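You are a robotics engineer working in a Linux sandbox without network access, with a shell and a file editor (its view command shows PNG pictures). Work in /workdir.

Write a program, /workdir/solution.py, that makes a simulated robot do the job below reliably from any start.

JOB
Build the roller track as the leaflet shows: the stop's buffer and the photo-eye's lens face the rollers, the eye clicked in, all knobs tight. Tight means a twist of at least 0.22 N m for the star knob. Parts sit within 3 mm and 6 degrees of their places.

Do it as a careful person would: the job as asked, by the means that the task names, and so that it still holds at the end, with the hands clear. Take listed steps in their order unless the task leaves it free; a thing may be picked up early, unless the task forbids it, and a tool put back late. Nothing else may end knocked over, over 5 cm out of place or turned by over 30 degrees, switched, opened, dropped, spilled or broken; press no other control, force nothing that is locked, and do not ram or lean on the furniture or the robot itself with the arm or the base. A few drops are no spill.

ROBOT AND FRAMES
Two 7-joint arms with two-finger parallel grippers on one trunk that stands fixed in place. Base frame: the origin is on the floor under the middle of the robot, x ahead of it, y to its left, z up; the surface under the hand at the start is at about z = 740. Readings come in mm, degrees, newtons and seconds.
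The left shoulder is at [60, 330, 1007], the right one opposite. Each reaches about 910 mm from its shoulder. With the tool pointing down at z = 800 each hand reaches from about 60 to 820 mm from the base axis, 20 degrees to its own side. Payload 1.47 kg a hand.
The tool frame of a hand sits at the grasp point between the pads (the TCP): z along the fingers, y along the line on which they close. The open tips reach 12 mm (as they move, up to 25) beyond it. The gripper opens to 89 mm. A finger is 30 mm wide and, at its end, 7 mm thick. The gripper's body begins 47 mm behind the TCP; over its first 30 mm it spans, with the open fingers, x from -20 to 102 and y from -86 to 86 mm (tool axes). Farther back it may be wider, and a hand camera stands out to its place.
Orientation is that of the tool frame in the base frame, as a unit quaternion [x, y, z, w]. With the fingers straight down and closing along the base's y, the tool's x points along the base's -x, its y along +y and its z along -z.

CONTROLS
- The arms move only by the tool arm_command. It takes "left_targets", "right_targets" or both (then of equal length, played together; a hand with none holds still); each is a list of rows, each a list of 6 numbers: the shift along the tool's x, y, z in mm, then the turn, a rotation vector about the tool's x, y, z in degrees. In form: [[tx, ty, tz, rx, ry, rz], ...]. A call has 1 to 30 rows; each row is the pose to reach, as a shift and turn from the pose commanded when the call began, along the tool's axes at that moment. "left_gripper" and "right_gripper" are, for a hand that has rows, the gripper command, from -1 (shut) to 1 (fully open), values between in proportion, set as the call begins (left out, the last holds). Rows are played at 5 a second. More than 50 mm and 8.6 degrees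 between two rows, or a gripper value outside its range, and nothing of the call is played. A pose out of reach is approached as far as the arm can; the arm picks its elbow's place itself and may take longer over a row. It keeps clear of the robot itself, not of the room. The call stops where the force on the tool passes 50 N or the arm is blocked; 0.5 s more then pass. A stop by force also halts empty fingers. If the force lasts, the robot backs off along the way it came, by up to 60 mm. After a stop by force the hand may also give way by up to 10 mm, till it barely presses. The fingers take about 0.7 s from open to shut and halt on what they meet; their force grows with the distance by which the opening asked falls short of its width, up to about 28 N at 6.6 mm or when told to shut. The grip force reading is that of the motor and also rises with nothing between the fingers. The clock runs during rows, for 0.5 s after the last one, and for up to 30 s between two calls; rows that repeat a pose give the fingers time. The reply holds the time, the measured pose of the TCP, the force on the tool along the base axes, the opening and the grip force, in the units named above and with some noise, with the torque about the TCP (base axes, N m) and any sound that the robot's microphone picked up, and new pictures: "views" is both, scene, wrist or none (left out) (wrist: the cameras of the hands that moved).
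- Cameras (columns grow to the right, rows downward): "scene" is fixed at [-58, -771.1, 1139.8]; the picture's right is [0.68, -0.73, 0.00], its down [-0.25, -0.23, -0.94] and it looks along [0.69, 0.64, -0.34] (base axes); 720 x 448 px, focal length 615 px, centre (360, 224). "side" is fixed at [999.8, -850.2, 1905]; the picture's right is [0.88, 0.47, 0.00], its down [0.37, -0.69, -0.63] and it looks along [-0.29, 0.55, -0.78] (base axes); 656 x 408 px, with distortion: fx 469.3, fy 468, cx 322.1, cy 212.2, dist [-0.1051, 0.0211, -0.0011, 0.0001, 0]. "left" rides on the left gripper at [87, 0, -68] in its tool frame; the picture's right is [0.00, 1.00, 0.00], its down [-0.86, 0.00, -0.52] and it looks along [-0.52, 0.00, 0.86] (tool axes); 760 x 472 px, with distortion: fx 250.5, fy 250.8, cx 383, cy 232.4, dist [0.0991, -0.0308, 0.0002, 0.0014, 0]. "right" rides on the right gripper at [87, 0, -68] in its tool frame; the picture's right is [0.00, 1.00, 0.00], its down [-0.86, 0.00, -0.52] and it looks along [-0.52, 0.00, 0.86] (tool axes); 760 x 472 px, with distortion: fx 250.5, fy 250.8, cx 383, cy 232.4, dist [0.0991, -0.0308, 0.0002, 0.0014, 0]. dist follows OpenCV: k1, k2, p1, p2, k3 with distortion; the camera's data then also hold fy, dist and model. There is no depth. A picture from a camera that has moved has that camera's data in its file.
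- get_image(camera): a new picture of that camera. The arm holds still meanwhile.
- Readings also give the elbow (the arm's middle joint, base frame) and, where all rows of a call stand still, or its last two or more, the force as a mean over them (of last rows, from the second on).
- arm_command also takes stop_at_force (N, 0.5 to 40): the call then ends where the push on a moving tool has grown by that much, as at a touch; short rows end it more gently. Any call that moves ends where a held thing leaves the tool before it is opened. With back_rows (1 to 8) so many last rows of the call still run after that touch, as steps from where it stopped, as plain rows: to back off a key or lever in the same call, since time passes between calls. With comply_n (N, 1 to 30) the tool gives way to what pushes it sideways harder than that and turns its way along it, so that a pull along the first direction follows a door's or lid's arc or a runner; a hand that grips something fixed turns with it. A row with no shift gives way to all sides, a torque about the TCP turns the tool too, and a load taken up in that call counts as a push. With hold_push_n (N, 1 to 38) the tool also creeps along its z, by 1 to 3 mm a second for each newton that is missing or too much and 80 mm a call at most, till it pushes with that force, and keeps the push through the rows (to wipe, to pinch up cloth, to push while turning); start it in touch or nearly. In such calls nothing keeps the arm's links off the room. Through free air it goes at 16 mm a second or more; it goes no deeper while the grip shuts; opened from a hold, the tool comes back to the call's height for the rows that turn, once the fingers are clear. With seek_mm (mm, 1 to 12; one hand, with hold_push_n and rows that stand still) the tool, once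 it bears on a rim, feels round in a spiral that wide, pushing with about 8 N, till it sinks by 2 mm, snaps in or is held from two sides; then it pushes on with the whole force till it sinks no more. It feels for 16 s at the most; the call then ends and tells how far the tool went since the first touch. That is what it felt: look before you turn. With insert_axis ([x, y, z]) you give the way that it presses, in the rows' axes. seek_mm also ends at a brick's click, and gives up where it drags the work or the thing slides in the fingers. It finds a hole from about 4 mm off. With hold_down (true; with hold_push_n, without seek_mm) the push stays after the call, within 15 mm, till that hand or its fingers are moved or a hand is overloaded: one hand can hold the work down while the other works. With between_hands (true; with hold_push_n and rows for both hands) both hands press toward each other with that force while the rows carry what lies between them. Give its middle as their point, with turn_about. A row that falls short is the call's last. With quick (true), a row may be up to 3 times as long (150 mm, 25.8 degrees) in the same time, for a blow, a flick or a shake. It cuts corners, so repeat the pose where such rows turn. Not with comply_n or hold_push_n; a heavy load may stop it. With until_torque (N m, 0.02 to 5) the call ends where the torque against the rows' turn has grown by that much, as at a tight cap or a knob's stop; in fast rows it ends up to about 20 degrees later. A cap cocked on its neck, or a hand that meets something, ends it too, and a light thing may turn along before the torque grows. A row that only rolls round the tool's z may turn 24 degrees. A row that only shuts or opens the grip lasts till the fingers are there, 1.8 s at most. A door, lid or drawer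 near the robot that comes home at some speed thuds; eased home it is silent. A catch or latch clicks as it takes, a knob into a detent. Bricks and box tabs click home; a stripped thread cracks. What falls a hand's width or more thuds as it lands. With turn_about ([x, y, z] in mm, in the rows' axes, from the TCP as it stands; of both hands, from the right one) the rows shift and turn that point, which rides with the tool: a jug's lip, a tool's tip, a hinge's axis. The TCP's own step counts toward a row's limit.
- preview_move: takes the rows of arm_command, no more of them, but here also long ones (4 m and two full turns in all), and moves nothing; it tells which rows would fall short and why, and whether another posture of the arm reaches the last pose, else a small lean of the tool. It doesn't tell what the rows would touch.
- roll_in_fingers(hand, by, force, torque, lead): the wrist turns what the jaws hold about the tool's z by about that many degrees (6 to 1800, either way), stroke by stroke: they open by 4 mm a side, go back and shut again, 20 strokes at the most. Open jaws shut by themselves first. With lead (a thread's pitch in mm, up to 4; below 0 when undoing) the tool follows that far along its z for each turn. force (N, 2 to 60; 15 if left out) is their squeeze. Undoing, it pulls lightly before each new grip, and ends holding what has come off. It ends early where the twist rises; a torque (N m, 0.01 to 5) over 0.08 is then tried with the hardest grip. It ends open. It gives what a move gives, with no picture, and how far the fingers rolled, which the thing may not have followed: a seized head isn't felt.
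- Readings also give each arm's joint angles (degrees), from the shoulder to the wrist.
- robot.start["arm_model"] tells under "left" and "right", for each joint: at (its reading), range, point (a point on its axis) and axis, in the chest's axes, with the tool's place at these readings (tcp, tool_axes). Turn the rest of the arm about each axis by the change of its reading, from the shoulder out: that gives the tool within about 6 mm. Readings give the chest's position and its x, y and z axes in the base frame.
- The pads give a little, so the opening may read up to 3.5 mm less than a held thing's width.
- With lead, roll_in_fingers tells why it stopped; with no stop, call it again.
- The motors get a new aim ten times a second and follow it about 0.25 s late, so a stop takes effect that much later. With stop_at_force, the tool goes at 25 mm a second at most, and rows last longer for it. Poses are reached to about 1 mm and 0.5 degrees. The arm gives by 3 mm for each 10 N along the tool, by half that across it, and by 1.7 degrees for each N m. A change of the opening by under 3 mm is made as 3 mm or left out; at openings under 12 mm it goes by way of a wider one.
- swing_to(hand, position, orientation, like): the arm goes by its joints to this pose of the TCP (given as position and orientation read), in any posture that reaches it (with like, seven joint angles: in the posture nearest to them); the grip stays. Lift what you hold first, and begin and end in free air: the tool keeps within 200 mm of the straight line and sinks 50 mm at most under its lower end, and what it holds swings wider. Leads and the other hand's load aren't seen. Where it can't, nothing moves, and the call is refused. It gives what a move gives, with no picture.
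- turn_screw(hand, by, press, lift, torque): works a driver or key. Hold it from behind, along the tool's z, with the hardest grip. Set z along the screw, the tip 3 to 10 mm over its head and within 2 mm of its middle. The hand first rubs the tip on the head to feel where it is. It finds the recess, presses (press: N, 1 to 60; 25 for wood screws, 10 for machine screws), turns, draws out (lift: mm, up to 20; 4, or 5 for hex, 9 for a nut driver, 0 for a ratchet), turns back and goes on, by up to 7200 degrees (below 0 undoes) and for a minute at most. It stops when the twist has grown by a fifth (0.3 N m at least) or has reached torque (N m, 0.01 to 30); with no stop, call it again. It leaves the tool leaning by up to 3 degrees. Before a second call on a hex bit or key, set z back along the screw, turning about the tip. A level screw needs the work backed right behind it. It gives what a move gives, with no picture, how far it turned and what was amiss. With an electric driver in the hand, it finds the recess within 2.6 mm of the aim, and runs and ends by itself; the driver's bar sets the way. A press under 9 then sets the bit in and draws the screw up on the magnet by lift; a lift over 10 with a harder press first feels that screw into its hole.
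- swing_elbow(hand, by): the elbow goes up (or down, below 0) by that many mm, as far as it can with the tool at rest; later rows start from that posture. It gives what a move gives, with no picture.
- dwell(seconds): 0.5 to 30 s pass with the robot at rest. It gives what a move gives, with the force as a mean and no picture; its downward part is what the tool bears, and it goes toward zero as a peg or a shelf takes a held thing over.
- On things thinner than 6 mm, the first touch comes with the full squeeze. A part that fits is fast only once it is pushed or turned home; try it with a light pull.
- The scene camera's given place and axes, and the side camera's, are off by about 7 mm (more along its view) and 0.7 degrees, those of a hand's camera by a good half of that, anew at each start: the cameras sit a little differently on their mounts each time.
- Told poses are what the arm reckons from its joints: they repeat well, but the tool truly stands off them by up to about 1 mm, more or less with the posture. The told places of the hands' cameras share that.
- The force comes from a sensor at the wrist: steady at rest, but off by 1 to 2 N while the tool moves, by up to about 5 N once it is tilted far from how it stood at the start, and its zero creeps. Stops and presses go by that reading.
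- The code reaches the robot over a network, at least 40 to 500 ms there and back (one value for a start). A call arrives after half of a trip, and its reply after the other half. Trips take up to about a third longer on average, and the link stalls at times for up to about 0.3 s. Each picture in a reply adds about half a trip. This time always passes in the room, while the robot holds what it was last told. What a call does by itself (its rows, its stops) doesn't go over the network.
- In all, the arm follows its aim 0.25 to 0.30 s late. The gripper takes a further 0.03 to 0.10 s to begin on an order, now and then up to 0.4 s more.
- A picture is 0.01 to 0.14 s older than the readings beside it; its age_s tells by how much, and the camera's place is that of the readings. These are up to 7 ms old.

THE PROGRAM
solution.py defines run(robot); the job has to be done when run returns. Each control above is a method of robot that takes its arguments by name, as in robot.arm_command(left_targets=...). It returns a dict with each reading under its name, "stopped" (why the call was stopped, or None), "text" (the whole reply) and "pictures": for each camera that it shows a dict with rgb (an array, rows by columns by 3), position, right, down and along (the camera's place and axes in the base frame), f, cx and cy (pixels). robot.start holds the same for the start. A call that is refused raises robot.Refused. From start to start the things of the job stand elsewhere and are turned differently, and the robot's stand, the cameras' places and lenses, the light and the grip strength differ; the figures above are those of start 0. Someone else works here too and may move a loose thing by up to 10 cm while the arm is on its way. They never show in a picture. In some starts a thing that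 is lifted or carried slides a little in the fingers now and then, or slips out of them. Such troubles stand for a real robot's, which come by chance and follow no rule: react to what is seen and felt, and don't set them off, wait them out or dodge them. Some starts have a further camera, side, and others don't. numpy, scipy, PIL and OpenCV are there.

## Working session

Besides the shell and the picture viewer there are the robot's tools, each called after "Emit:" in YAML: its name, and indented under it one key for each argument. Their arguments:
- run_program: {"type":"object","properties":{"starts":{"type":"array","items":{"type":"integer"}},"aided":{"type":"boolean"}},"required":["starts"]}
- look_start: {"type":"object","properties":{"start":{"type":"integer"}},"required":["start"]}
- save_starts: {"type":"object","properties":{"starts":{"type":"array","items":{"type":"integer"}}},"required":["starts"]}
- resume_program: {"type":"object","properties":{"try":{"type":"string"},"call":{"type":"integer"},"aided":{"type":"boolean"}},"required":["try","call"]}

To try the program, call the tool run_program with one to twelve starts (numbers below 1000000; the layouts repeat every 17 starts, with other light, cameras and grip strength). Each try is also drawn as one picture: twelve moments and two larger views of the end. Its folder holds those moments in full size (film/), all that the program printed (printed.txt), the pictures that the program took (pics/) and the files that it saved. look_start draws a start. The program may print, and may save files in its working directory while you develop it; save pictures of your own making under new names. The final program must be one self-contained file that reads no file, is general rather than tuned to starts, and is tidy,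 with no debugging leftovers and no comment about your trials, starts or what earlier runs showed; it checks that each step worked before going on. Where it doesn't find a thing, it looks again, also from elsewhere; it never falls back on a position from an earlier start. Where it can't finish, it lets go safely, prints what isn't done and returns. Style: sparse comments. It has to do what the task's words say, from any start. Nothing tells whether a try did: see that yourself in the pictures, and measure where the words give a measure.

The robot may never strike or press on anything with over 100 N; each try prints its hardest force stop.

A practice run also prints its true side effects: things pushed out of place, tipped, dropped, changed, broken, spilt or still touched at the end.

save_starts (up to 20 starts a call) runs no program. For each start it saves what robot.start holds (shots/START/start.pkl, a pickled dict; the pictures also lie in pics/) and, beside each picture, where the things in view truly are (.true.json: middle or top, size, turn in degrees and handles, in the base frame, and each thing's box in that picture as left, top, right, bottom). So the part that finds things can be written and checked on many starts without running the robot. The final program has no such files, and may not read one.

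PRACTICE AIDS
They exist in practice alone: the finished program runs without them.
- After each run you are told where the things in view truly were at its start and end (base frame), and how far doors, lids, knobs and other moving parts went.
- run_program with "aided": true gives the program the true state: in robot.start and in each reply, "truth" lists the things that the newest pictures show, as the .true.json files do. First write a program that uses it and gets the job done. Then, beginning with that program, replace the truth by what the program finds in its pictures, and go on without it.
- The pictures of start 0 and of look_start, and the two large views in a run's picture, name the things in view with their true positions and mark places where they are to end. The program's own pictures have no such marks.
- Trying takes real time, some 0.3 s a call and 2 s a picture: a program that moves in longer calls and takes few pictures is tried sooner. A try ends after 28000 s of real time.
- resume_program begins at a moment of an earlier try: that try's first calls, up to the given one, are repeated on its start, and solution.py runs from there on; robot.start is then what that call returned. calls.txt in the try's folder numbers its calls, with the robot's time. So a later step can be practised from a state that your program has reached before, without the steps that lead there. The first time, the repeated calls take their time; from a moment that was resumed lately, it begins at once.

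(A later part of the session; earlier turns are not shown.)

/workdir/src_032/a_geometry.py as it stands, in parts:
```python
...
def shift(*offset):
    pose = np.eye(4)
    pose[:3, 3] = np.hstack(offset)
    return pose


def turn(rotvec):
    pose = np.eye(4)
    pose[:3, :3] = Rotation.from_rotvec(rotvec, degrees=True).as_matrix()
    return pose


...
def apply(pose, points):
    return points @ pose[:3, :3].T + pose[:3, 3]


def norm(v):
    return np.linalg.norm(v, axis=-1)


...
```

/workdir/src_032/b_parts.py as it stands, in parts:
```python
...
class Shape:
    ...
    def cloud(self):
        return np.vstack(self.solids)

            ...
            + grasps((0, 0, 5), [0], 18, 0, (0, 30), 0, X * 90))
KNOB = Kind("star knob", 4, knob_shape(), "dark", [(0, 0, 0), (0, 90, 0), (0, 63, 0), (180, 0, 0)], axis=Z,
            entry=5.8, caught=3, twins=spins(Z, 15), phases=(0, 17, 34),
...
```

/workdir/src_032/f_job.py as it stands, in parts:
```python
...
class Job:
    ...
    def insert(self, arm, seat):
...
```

View /workdir/runs/032_start2046/film.png

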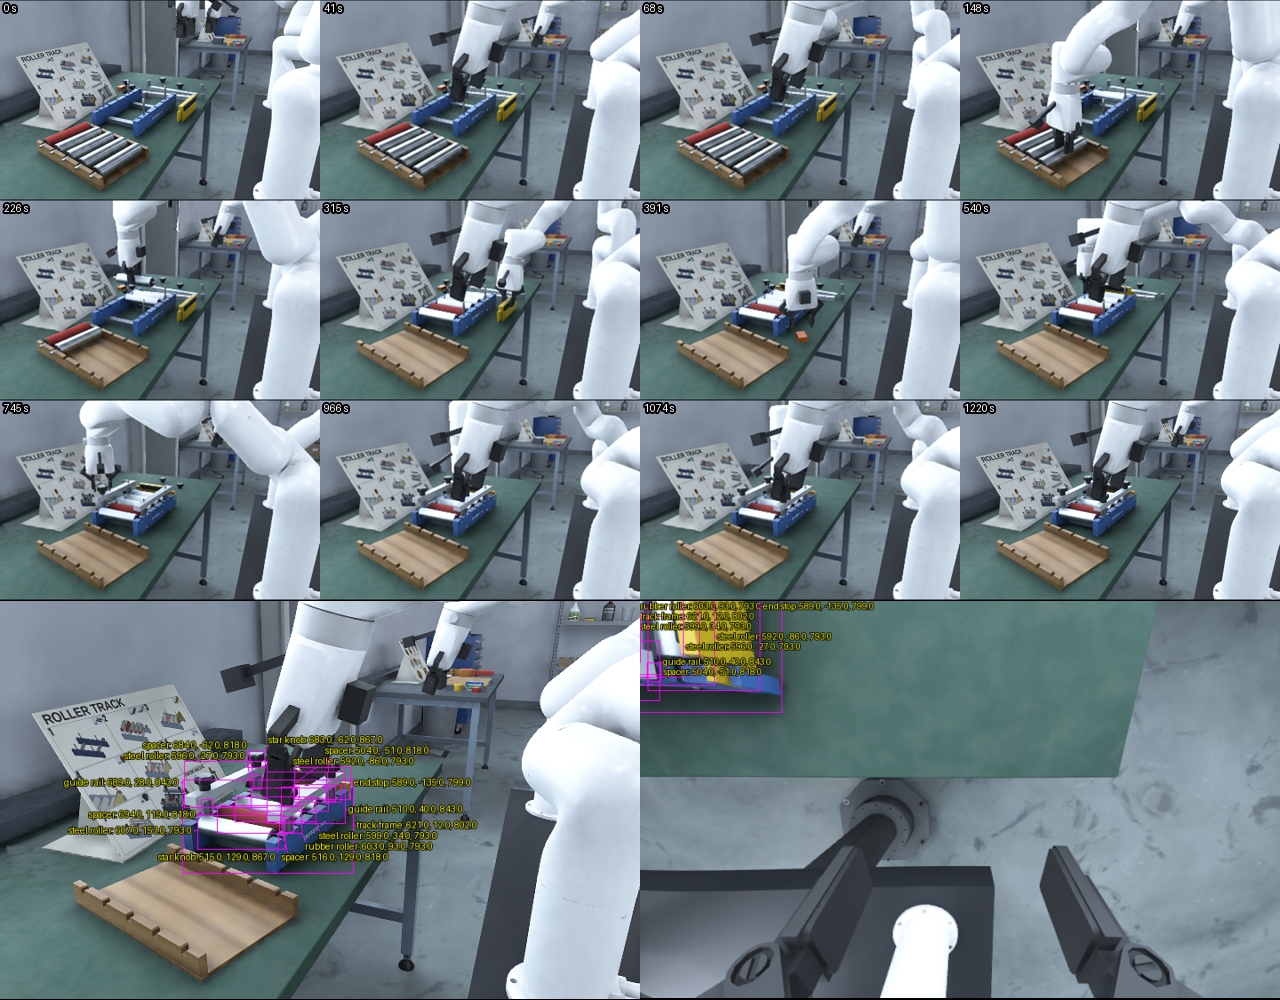

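View /workdir/runs/032_start2051/film.png

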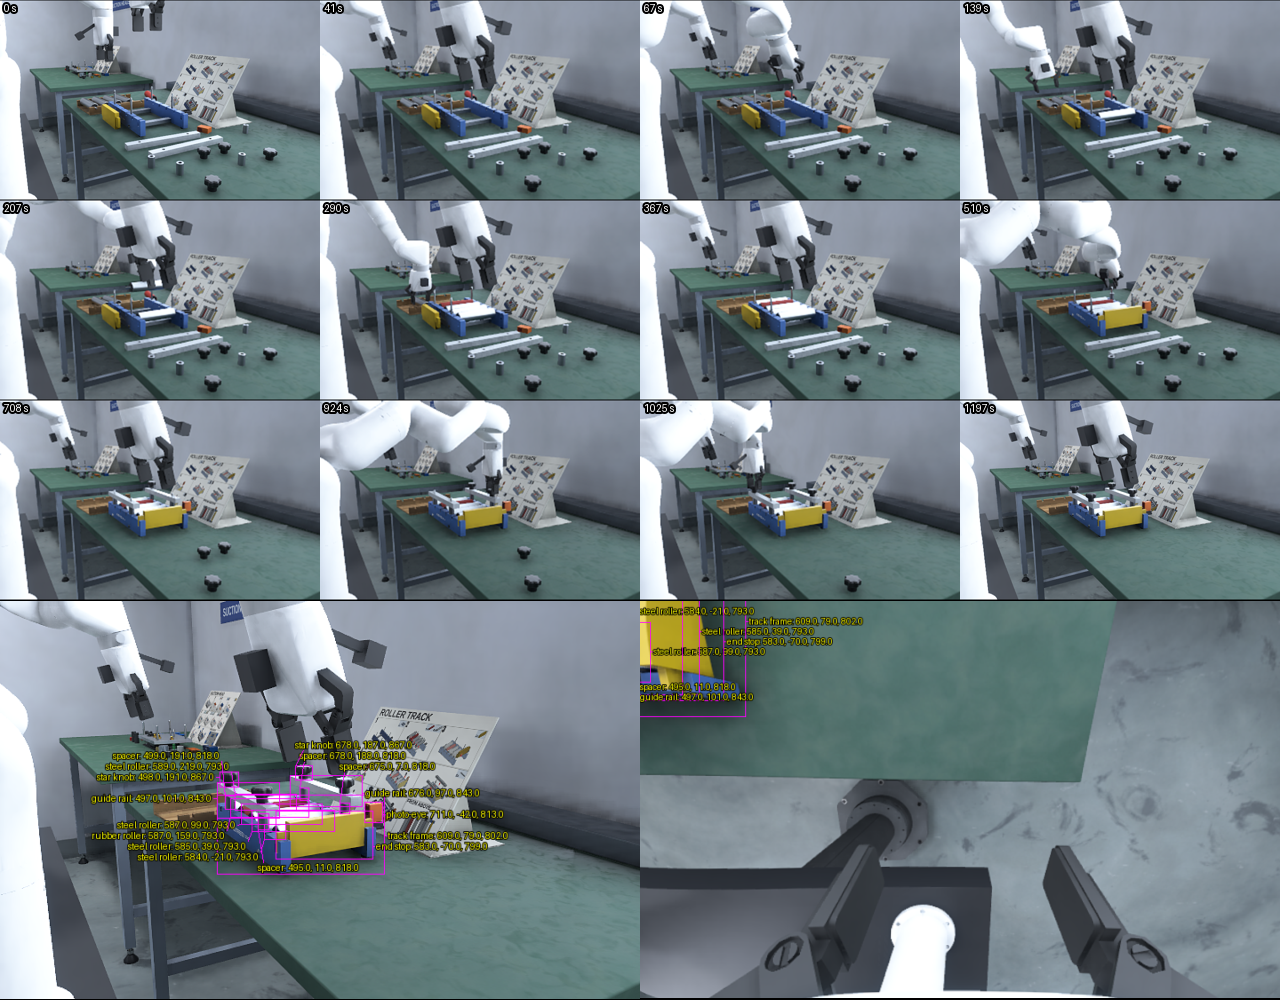

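```bash
cd /workdir && ls runs/032_start2046/film; cat > /tmp/m.py <<'EOF'
import glob,cv2,numpy as np
ims=[]
for d in sorted(glob.glob('/workdir/runs/032_start*')):
    fs=sorted(glob.glob(d+'/pics/*_left.png')+glob.glob(d+'/pics/*_right.png'))
    im=cv2.imread(sorted(f for f in glob.glob(d+'/film/*'))[11])
    im=cv2.resize(im,(640,398)); cv2.putText(im,d[-4:],(8,390),0,0.8,(0,255,255),2); ims.append(im)
cv2.imwrite('/workdir/v/end_a.png',np.vstack([np.hstack(ims[i:i+2]) for i in (0,2,4)]))
cv2.imwrite('/workdir/v/end_b.png',np.vstack([np.hstack(ims[i:i+2]) for i in (6,8)]))
# truth at the end: frame; rollers(steel x4, rubber); stop; rails; spacers; eye; knobs
T={2042:((509,-55,-87),[(484,-37),(491,-155),(488,-96),(478,83)],(482,24),(494,-205),[(395,-41),(575,-31)],[(390,49),(570,59),(400,-131),(580,-121)],(619,-167),[(579,-121),(399,-131)]),
2043:((694,10,-91),[(671,31),(670,-89),(673,150),(670,-29)],(672,91),(668,-139),[(582,31),(762,29)],[(763,119),(760,-61),(583,123),(580,-58)],(797,-109),[(763,119),(580,-58)]),
2044:((635,137,-95),[(603,40),(614,160),(623,278),(609,99)],(617,219),(599,-9),[(703,152),(524,166)],[(710,242),(516,77),(696,63),(531,256)],(729,11),[(530,256),(516,77)]),
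2045:((592,84,-92),[(569,106),(565,-15),(574,225),(567,46)],(571,165),(564,-64),[(659,102),(479,109)],[(476,19),(663,192),(656,13),(483,199)],(692,-37),[(656,12),(663,192)]),
2046:((621,12,-94),[(599,34),(592,-86),(607,153),(596,-27)],(603,93),(589,-135),[(689,28),(510,40)],[(694,119),(504,-51),(684,-62),(516,129)],(718,-112),[(683,-62),(515,129)]),
2047:((625,-22,-88),[(605,-122),(601,-3),(598,117),(604,-63)],(598,57),(606,-171),[(512,-5),(691,1)],[(514,-95),(509,85),(694,-90),(689,91)],(733,-136),[(514,-95),(508,85)]),
2048:((582,-11,-89),[(560,-52),(557,128),(560,-112),(558,8)],(557,68),(560,-160),[(648,10),(469,7)],[(647,100),(467,98),(650,-81),(470,-82)],(688,-128),[(649,-80),(467,98)]),
2049:((523,120,-89),[(501,80),(498,259),(502,20),(500,139)],(499,199),(503,-30),[(411,138),(589,141)],[(409,228),(592,51),(588,231),(412,47)],(630,4),[(411,48),(408,228)]),
2050:((547,-73,-95),[(537,68),(526,-51),(514,-170),(520,-110)],(531,8),(509,-219),[(436,-43),(616,-59)],[(444,47),(607,-149),(623,31),(428,-132)],(640,-200),[(606,-149),(623,30)]),
2051:((609,79,-91),[(587,99),(585,39),(584,-21),(589,219)],(587,159),(583,-70),[(676,97),(497,101)],[(675,7),(495,11),(678,188),(499,191)],(711,-42),[(678,187),(498,191)])}
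import sys; sys.path.insert(0,'/workdir'); import solution as S
for k,(f,steel,rub,stop,rails,sp,eye,kn) in T.items():
    got={S.STEEL:steel,S.RUBBER:[rub],S.STOP:[stop],S.RAIL:rails,S.SPACER:sp,S.EYE:[eye],S.KNOB:kn}
    best=None
    for da in np.linspace(-.5,.5,11):
        P=S.shift(f[0],f[1],0)@S.turn(S.Z*(f[2]+da))@S.shift(-19.5,-23,0)
        errs={}
        for kind,pts in got.items():
            seats=np.array([S.apply(P@s,(kind.cloud.min(0)+kind.cloud.max(0))/2)[:2] for kk,s in S.STEPS if kk is kind])
            errs[kind.name]=[p-seats[np.linalg.norm(seats-p,axis=1).argmin()] for p in np.array(pts,float)]
        mean=np.mean(errs['star knob']+errs['spacer'],0)
        e={n:round(float(np.linalg.norm(np.array(v)-mean,axis=1).max()),1) for n,v in errs.items()}
        if best is None or sum(e.values())<best[0]: best=(sum(e.values()),e,mean.round(1))
    print(k,best[1],best[2])
EOF
python3 /tmp/m.py; rm -rf /workdir/__pycache__
```

```text
00_0s.png
01_41s.png
02_68s.png
03_148s.png
04_226s.png
05_315s.png
06_391s.png
07_540s.png
08_745s.png
09_966s.png
10_1074s.png
11_1220s.png
2042 {'steel roller': 1.4, 'rubber roller': 0.6, 'end stop': 0.4, 'guide rail': 0.4, 'spacer': 0.6, 'photo-eye': 0.4, 'star knob': 0.8} [  0.8 -19. ]
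2043 {'steel roller': 1.0, 'rubber roller': 0.5, 'end stop': 1.2, 'guide rail': 1.4, 'spacer': 0.7, 'photo-eye': 0.9, 'star knob': 0.4} [ -0.1 -18.9]
2044 {'steel roller': 1.2, 'rubber roller': 1.1, 'end stop': 0.3, 'guide rail': 1.2, 'spacer': 0.7, 'photo-eye': 1.1, 'star knob': 0.7} [ -2.2 -18.6]
2045 {'steel roller': 0.9, 'rubber roller': 1.0, 'end stop': 0.9, 'guide rail': 0.8, 'spacer': 0.7, 'photo-eye': 0.7, 'star knob': 0.5} [ -0.9 -18.5]
2046 {'steel roller': 1.1, 'rubber roller': 0.8, 'end stop': 0.1, 'guide rail': 0.8, 'spacer': 1.0, 'photo-eye': 0.7, 'star knob': 0.7} [ -1.1 -18.9]
2047 {'steel roller': 1.3, 'rubber roller': 1.7, 'end stop': 0.6, 'guide rail': 0.7, 'spacer': 0.9, 'photo-eye': 0.6, 'star knob': 0.8} [  0.5 -18.7]
2048 {'steel roller': 1.4, 'rubber roller': 1.2, 'end stop': 0.4, 'guide rail': 1.2, 'spacer': 1.3, 'photo-eye': 1.4, 'star knob': 0.8} [ -0.2 -19.1]
2049 {'steel roller': 0.6, 'rubber roller': 0.6, 'end stop': 0.5, 'guide rail': 1.0, 'spacer': 1.1, 'photo-eye': 0.8, 'star knob': 0.9} [  0.7 -19.5]
2050 {'steel roller': 1.0, 'rubber roller': 1.1, 'end stop': 0.7, 'guide rail': 1.1, 'spacer': 0.6, 'photo-eye': 1.2, 'star knob': 0.7} [ -2.4 -19.1]
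2051 {'steel roller': 0.6, 'rubber roller': 0.9, 'end stop': 0.4, 'guide rail': 0.8, 'spacer': 0.7, 'photo-eye': 1.0, 'star knob': 0.7} [ -0.3 -19.5]
```

View /workdir/v/end_a.png

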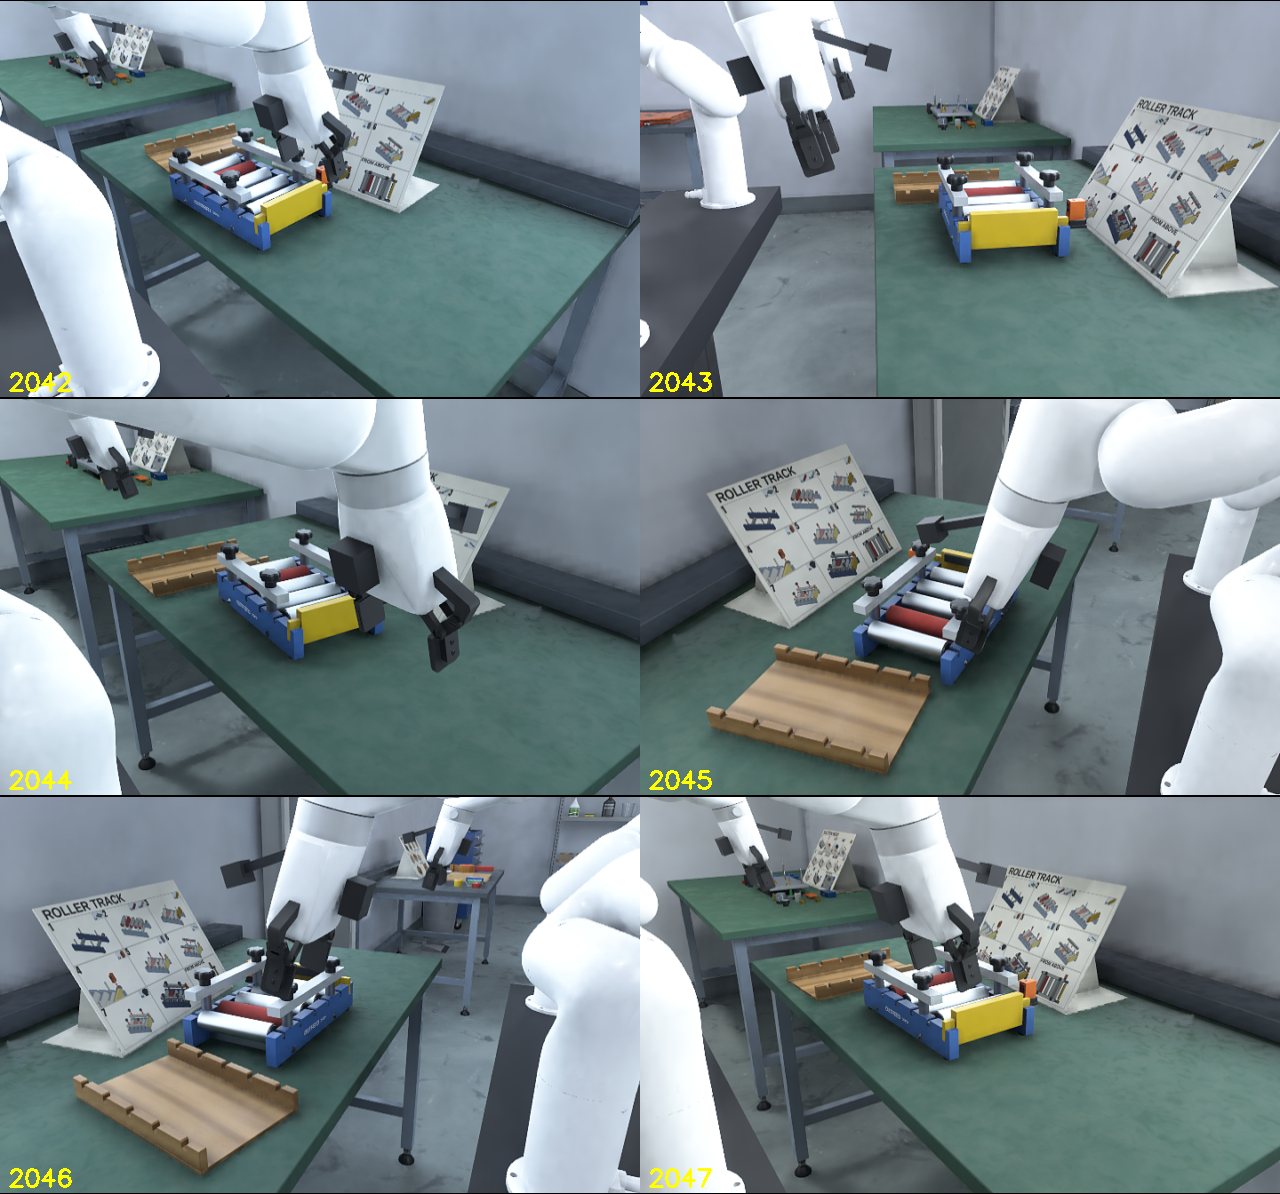

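View /workdir/v/end_b.png

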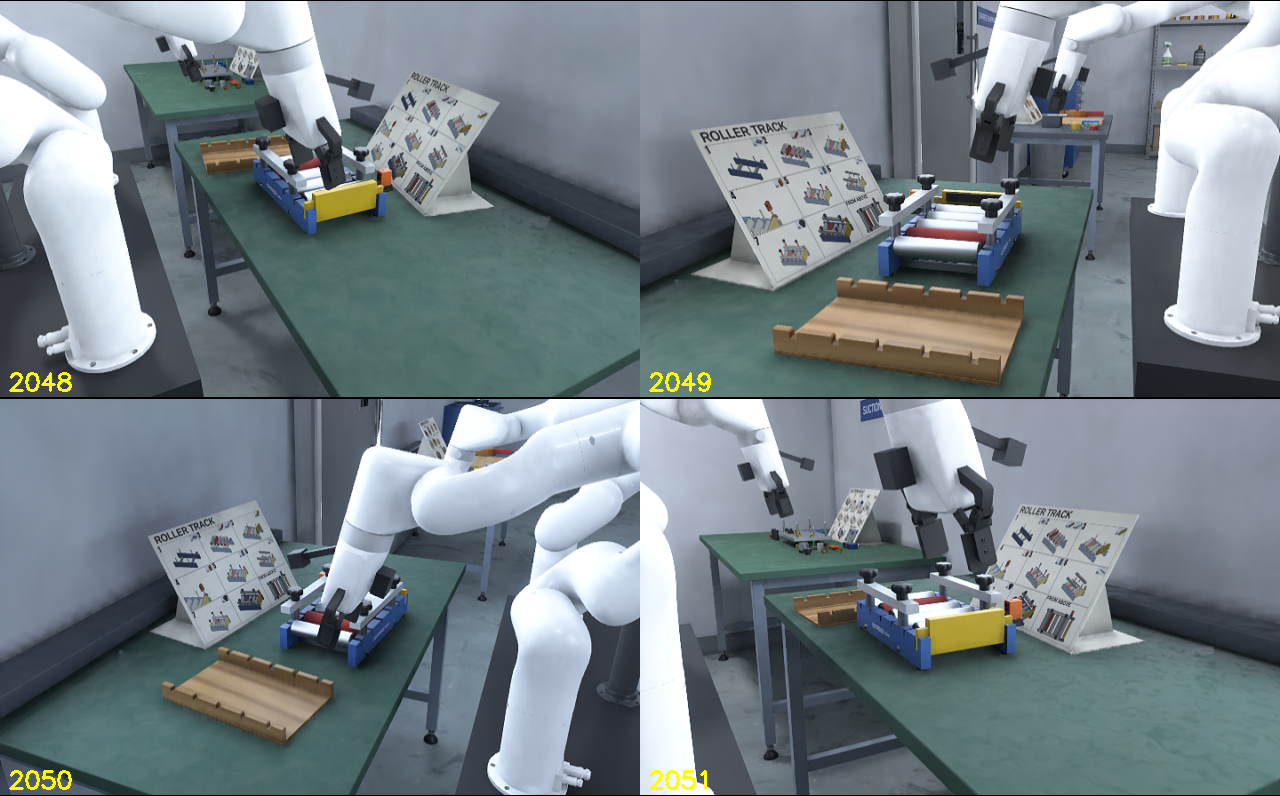

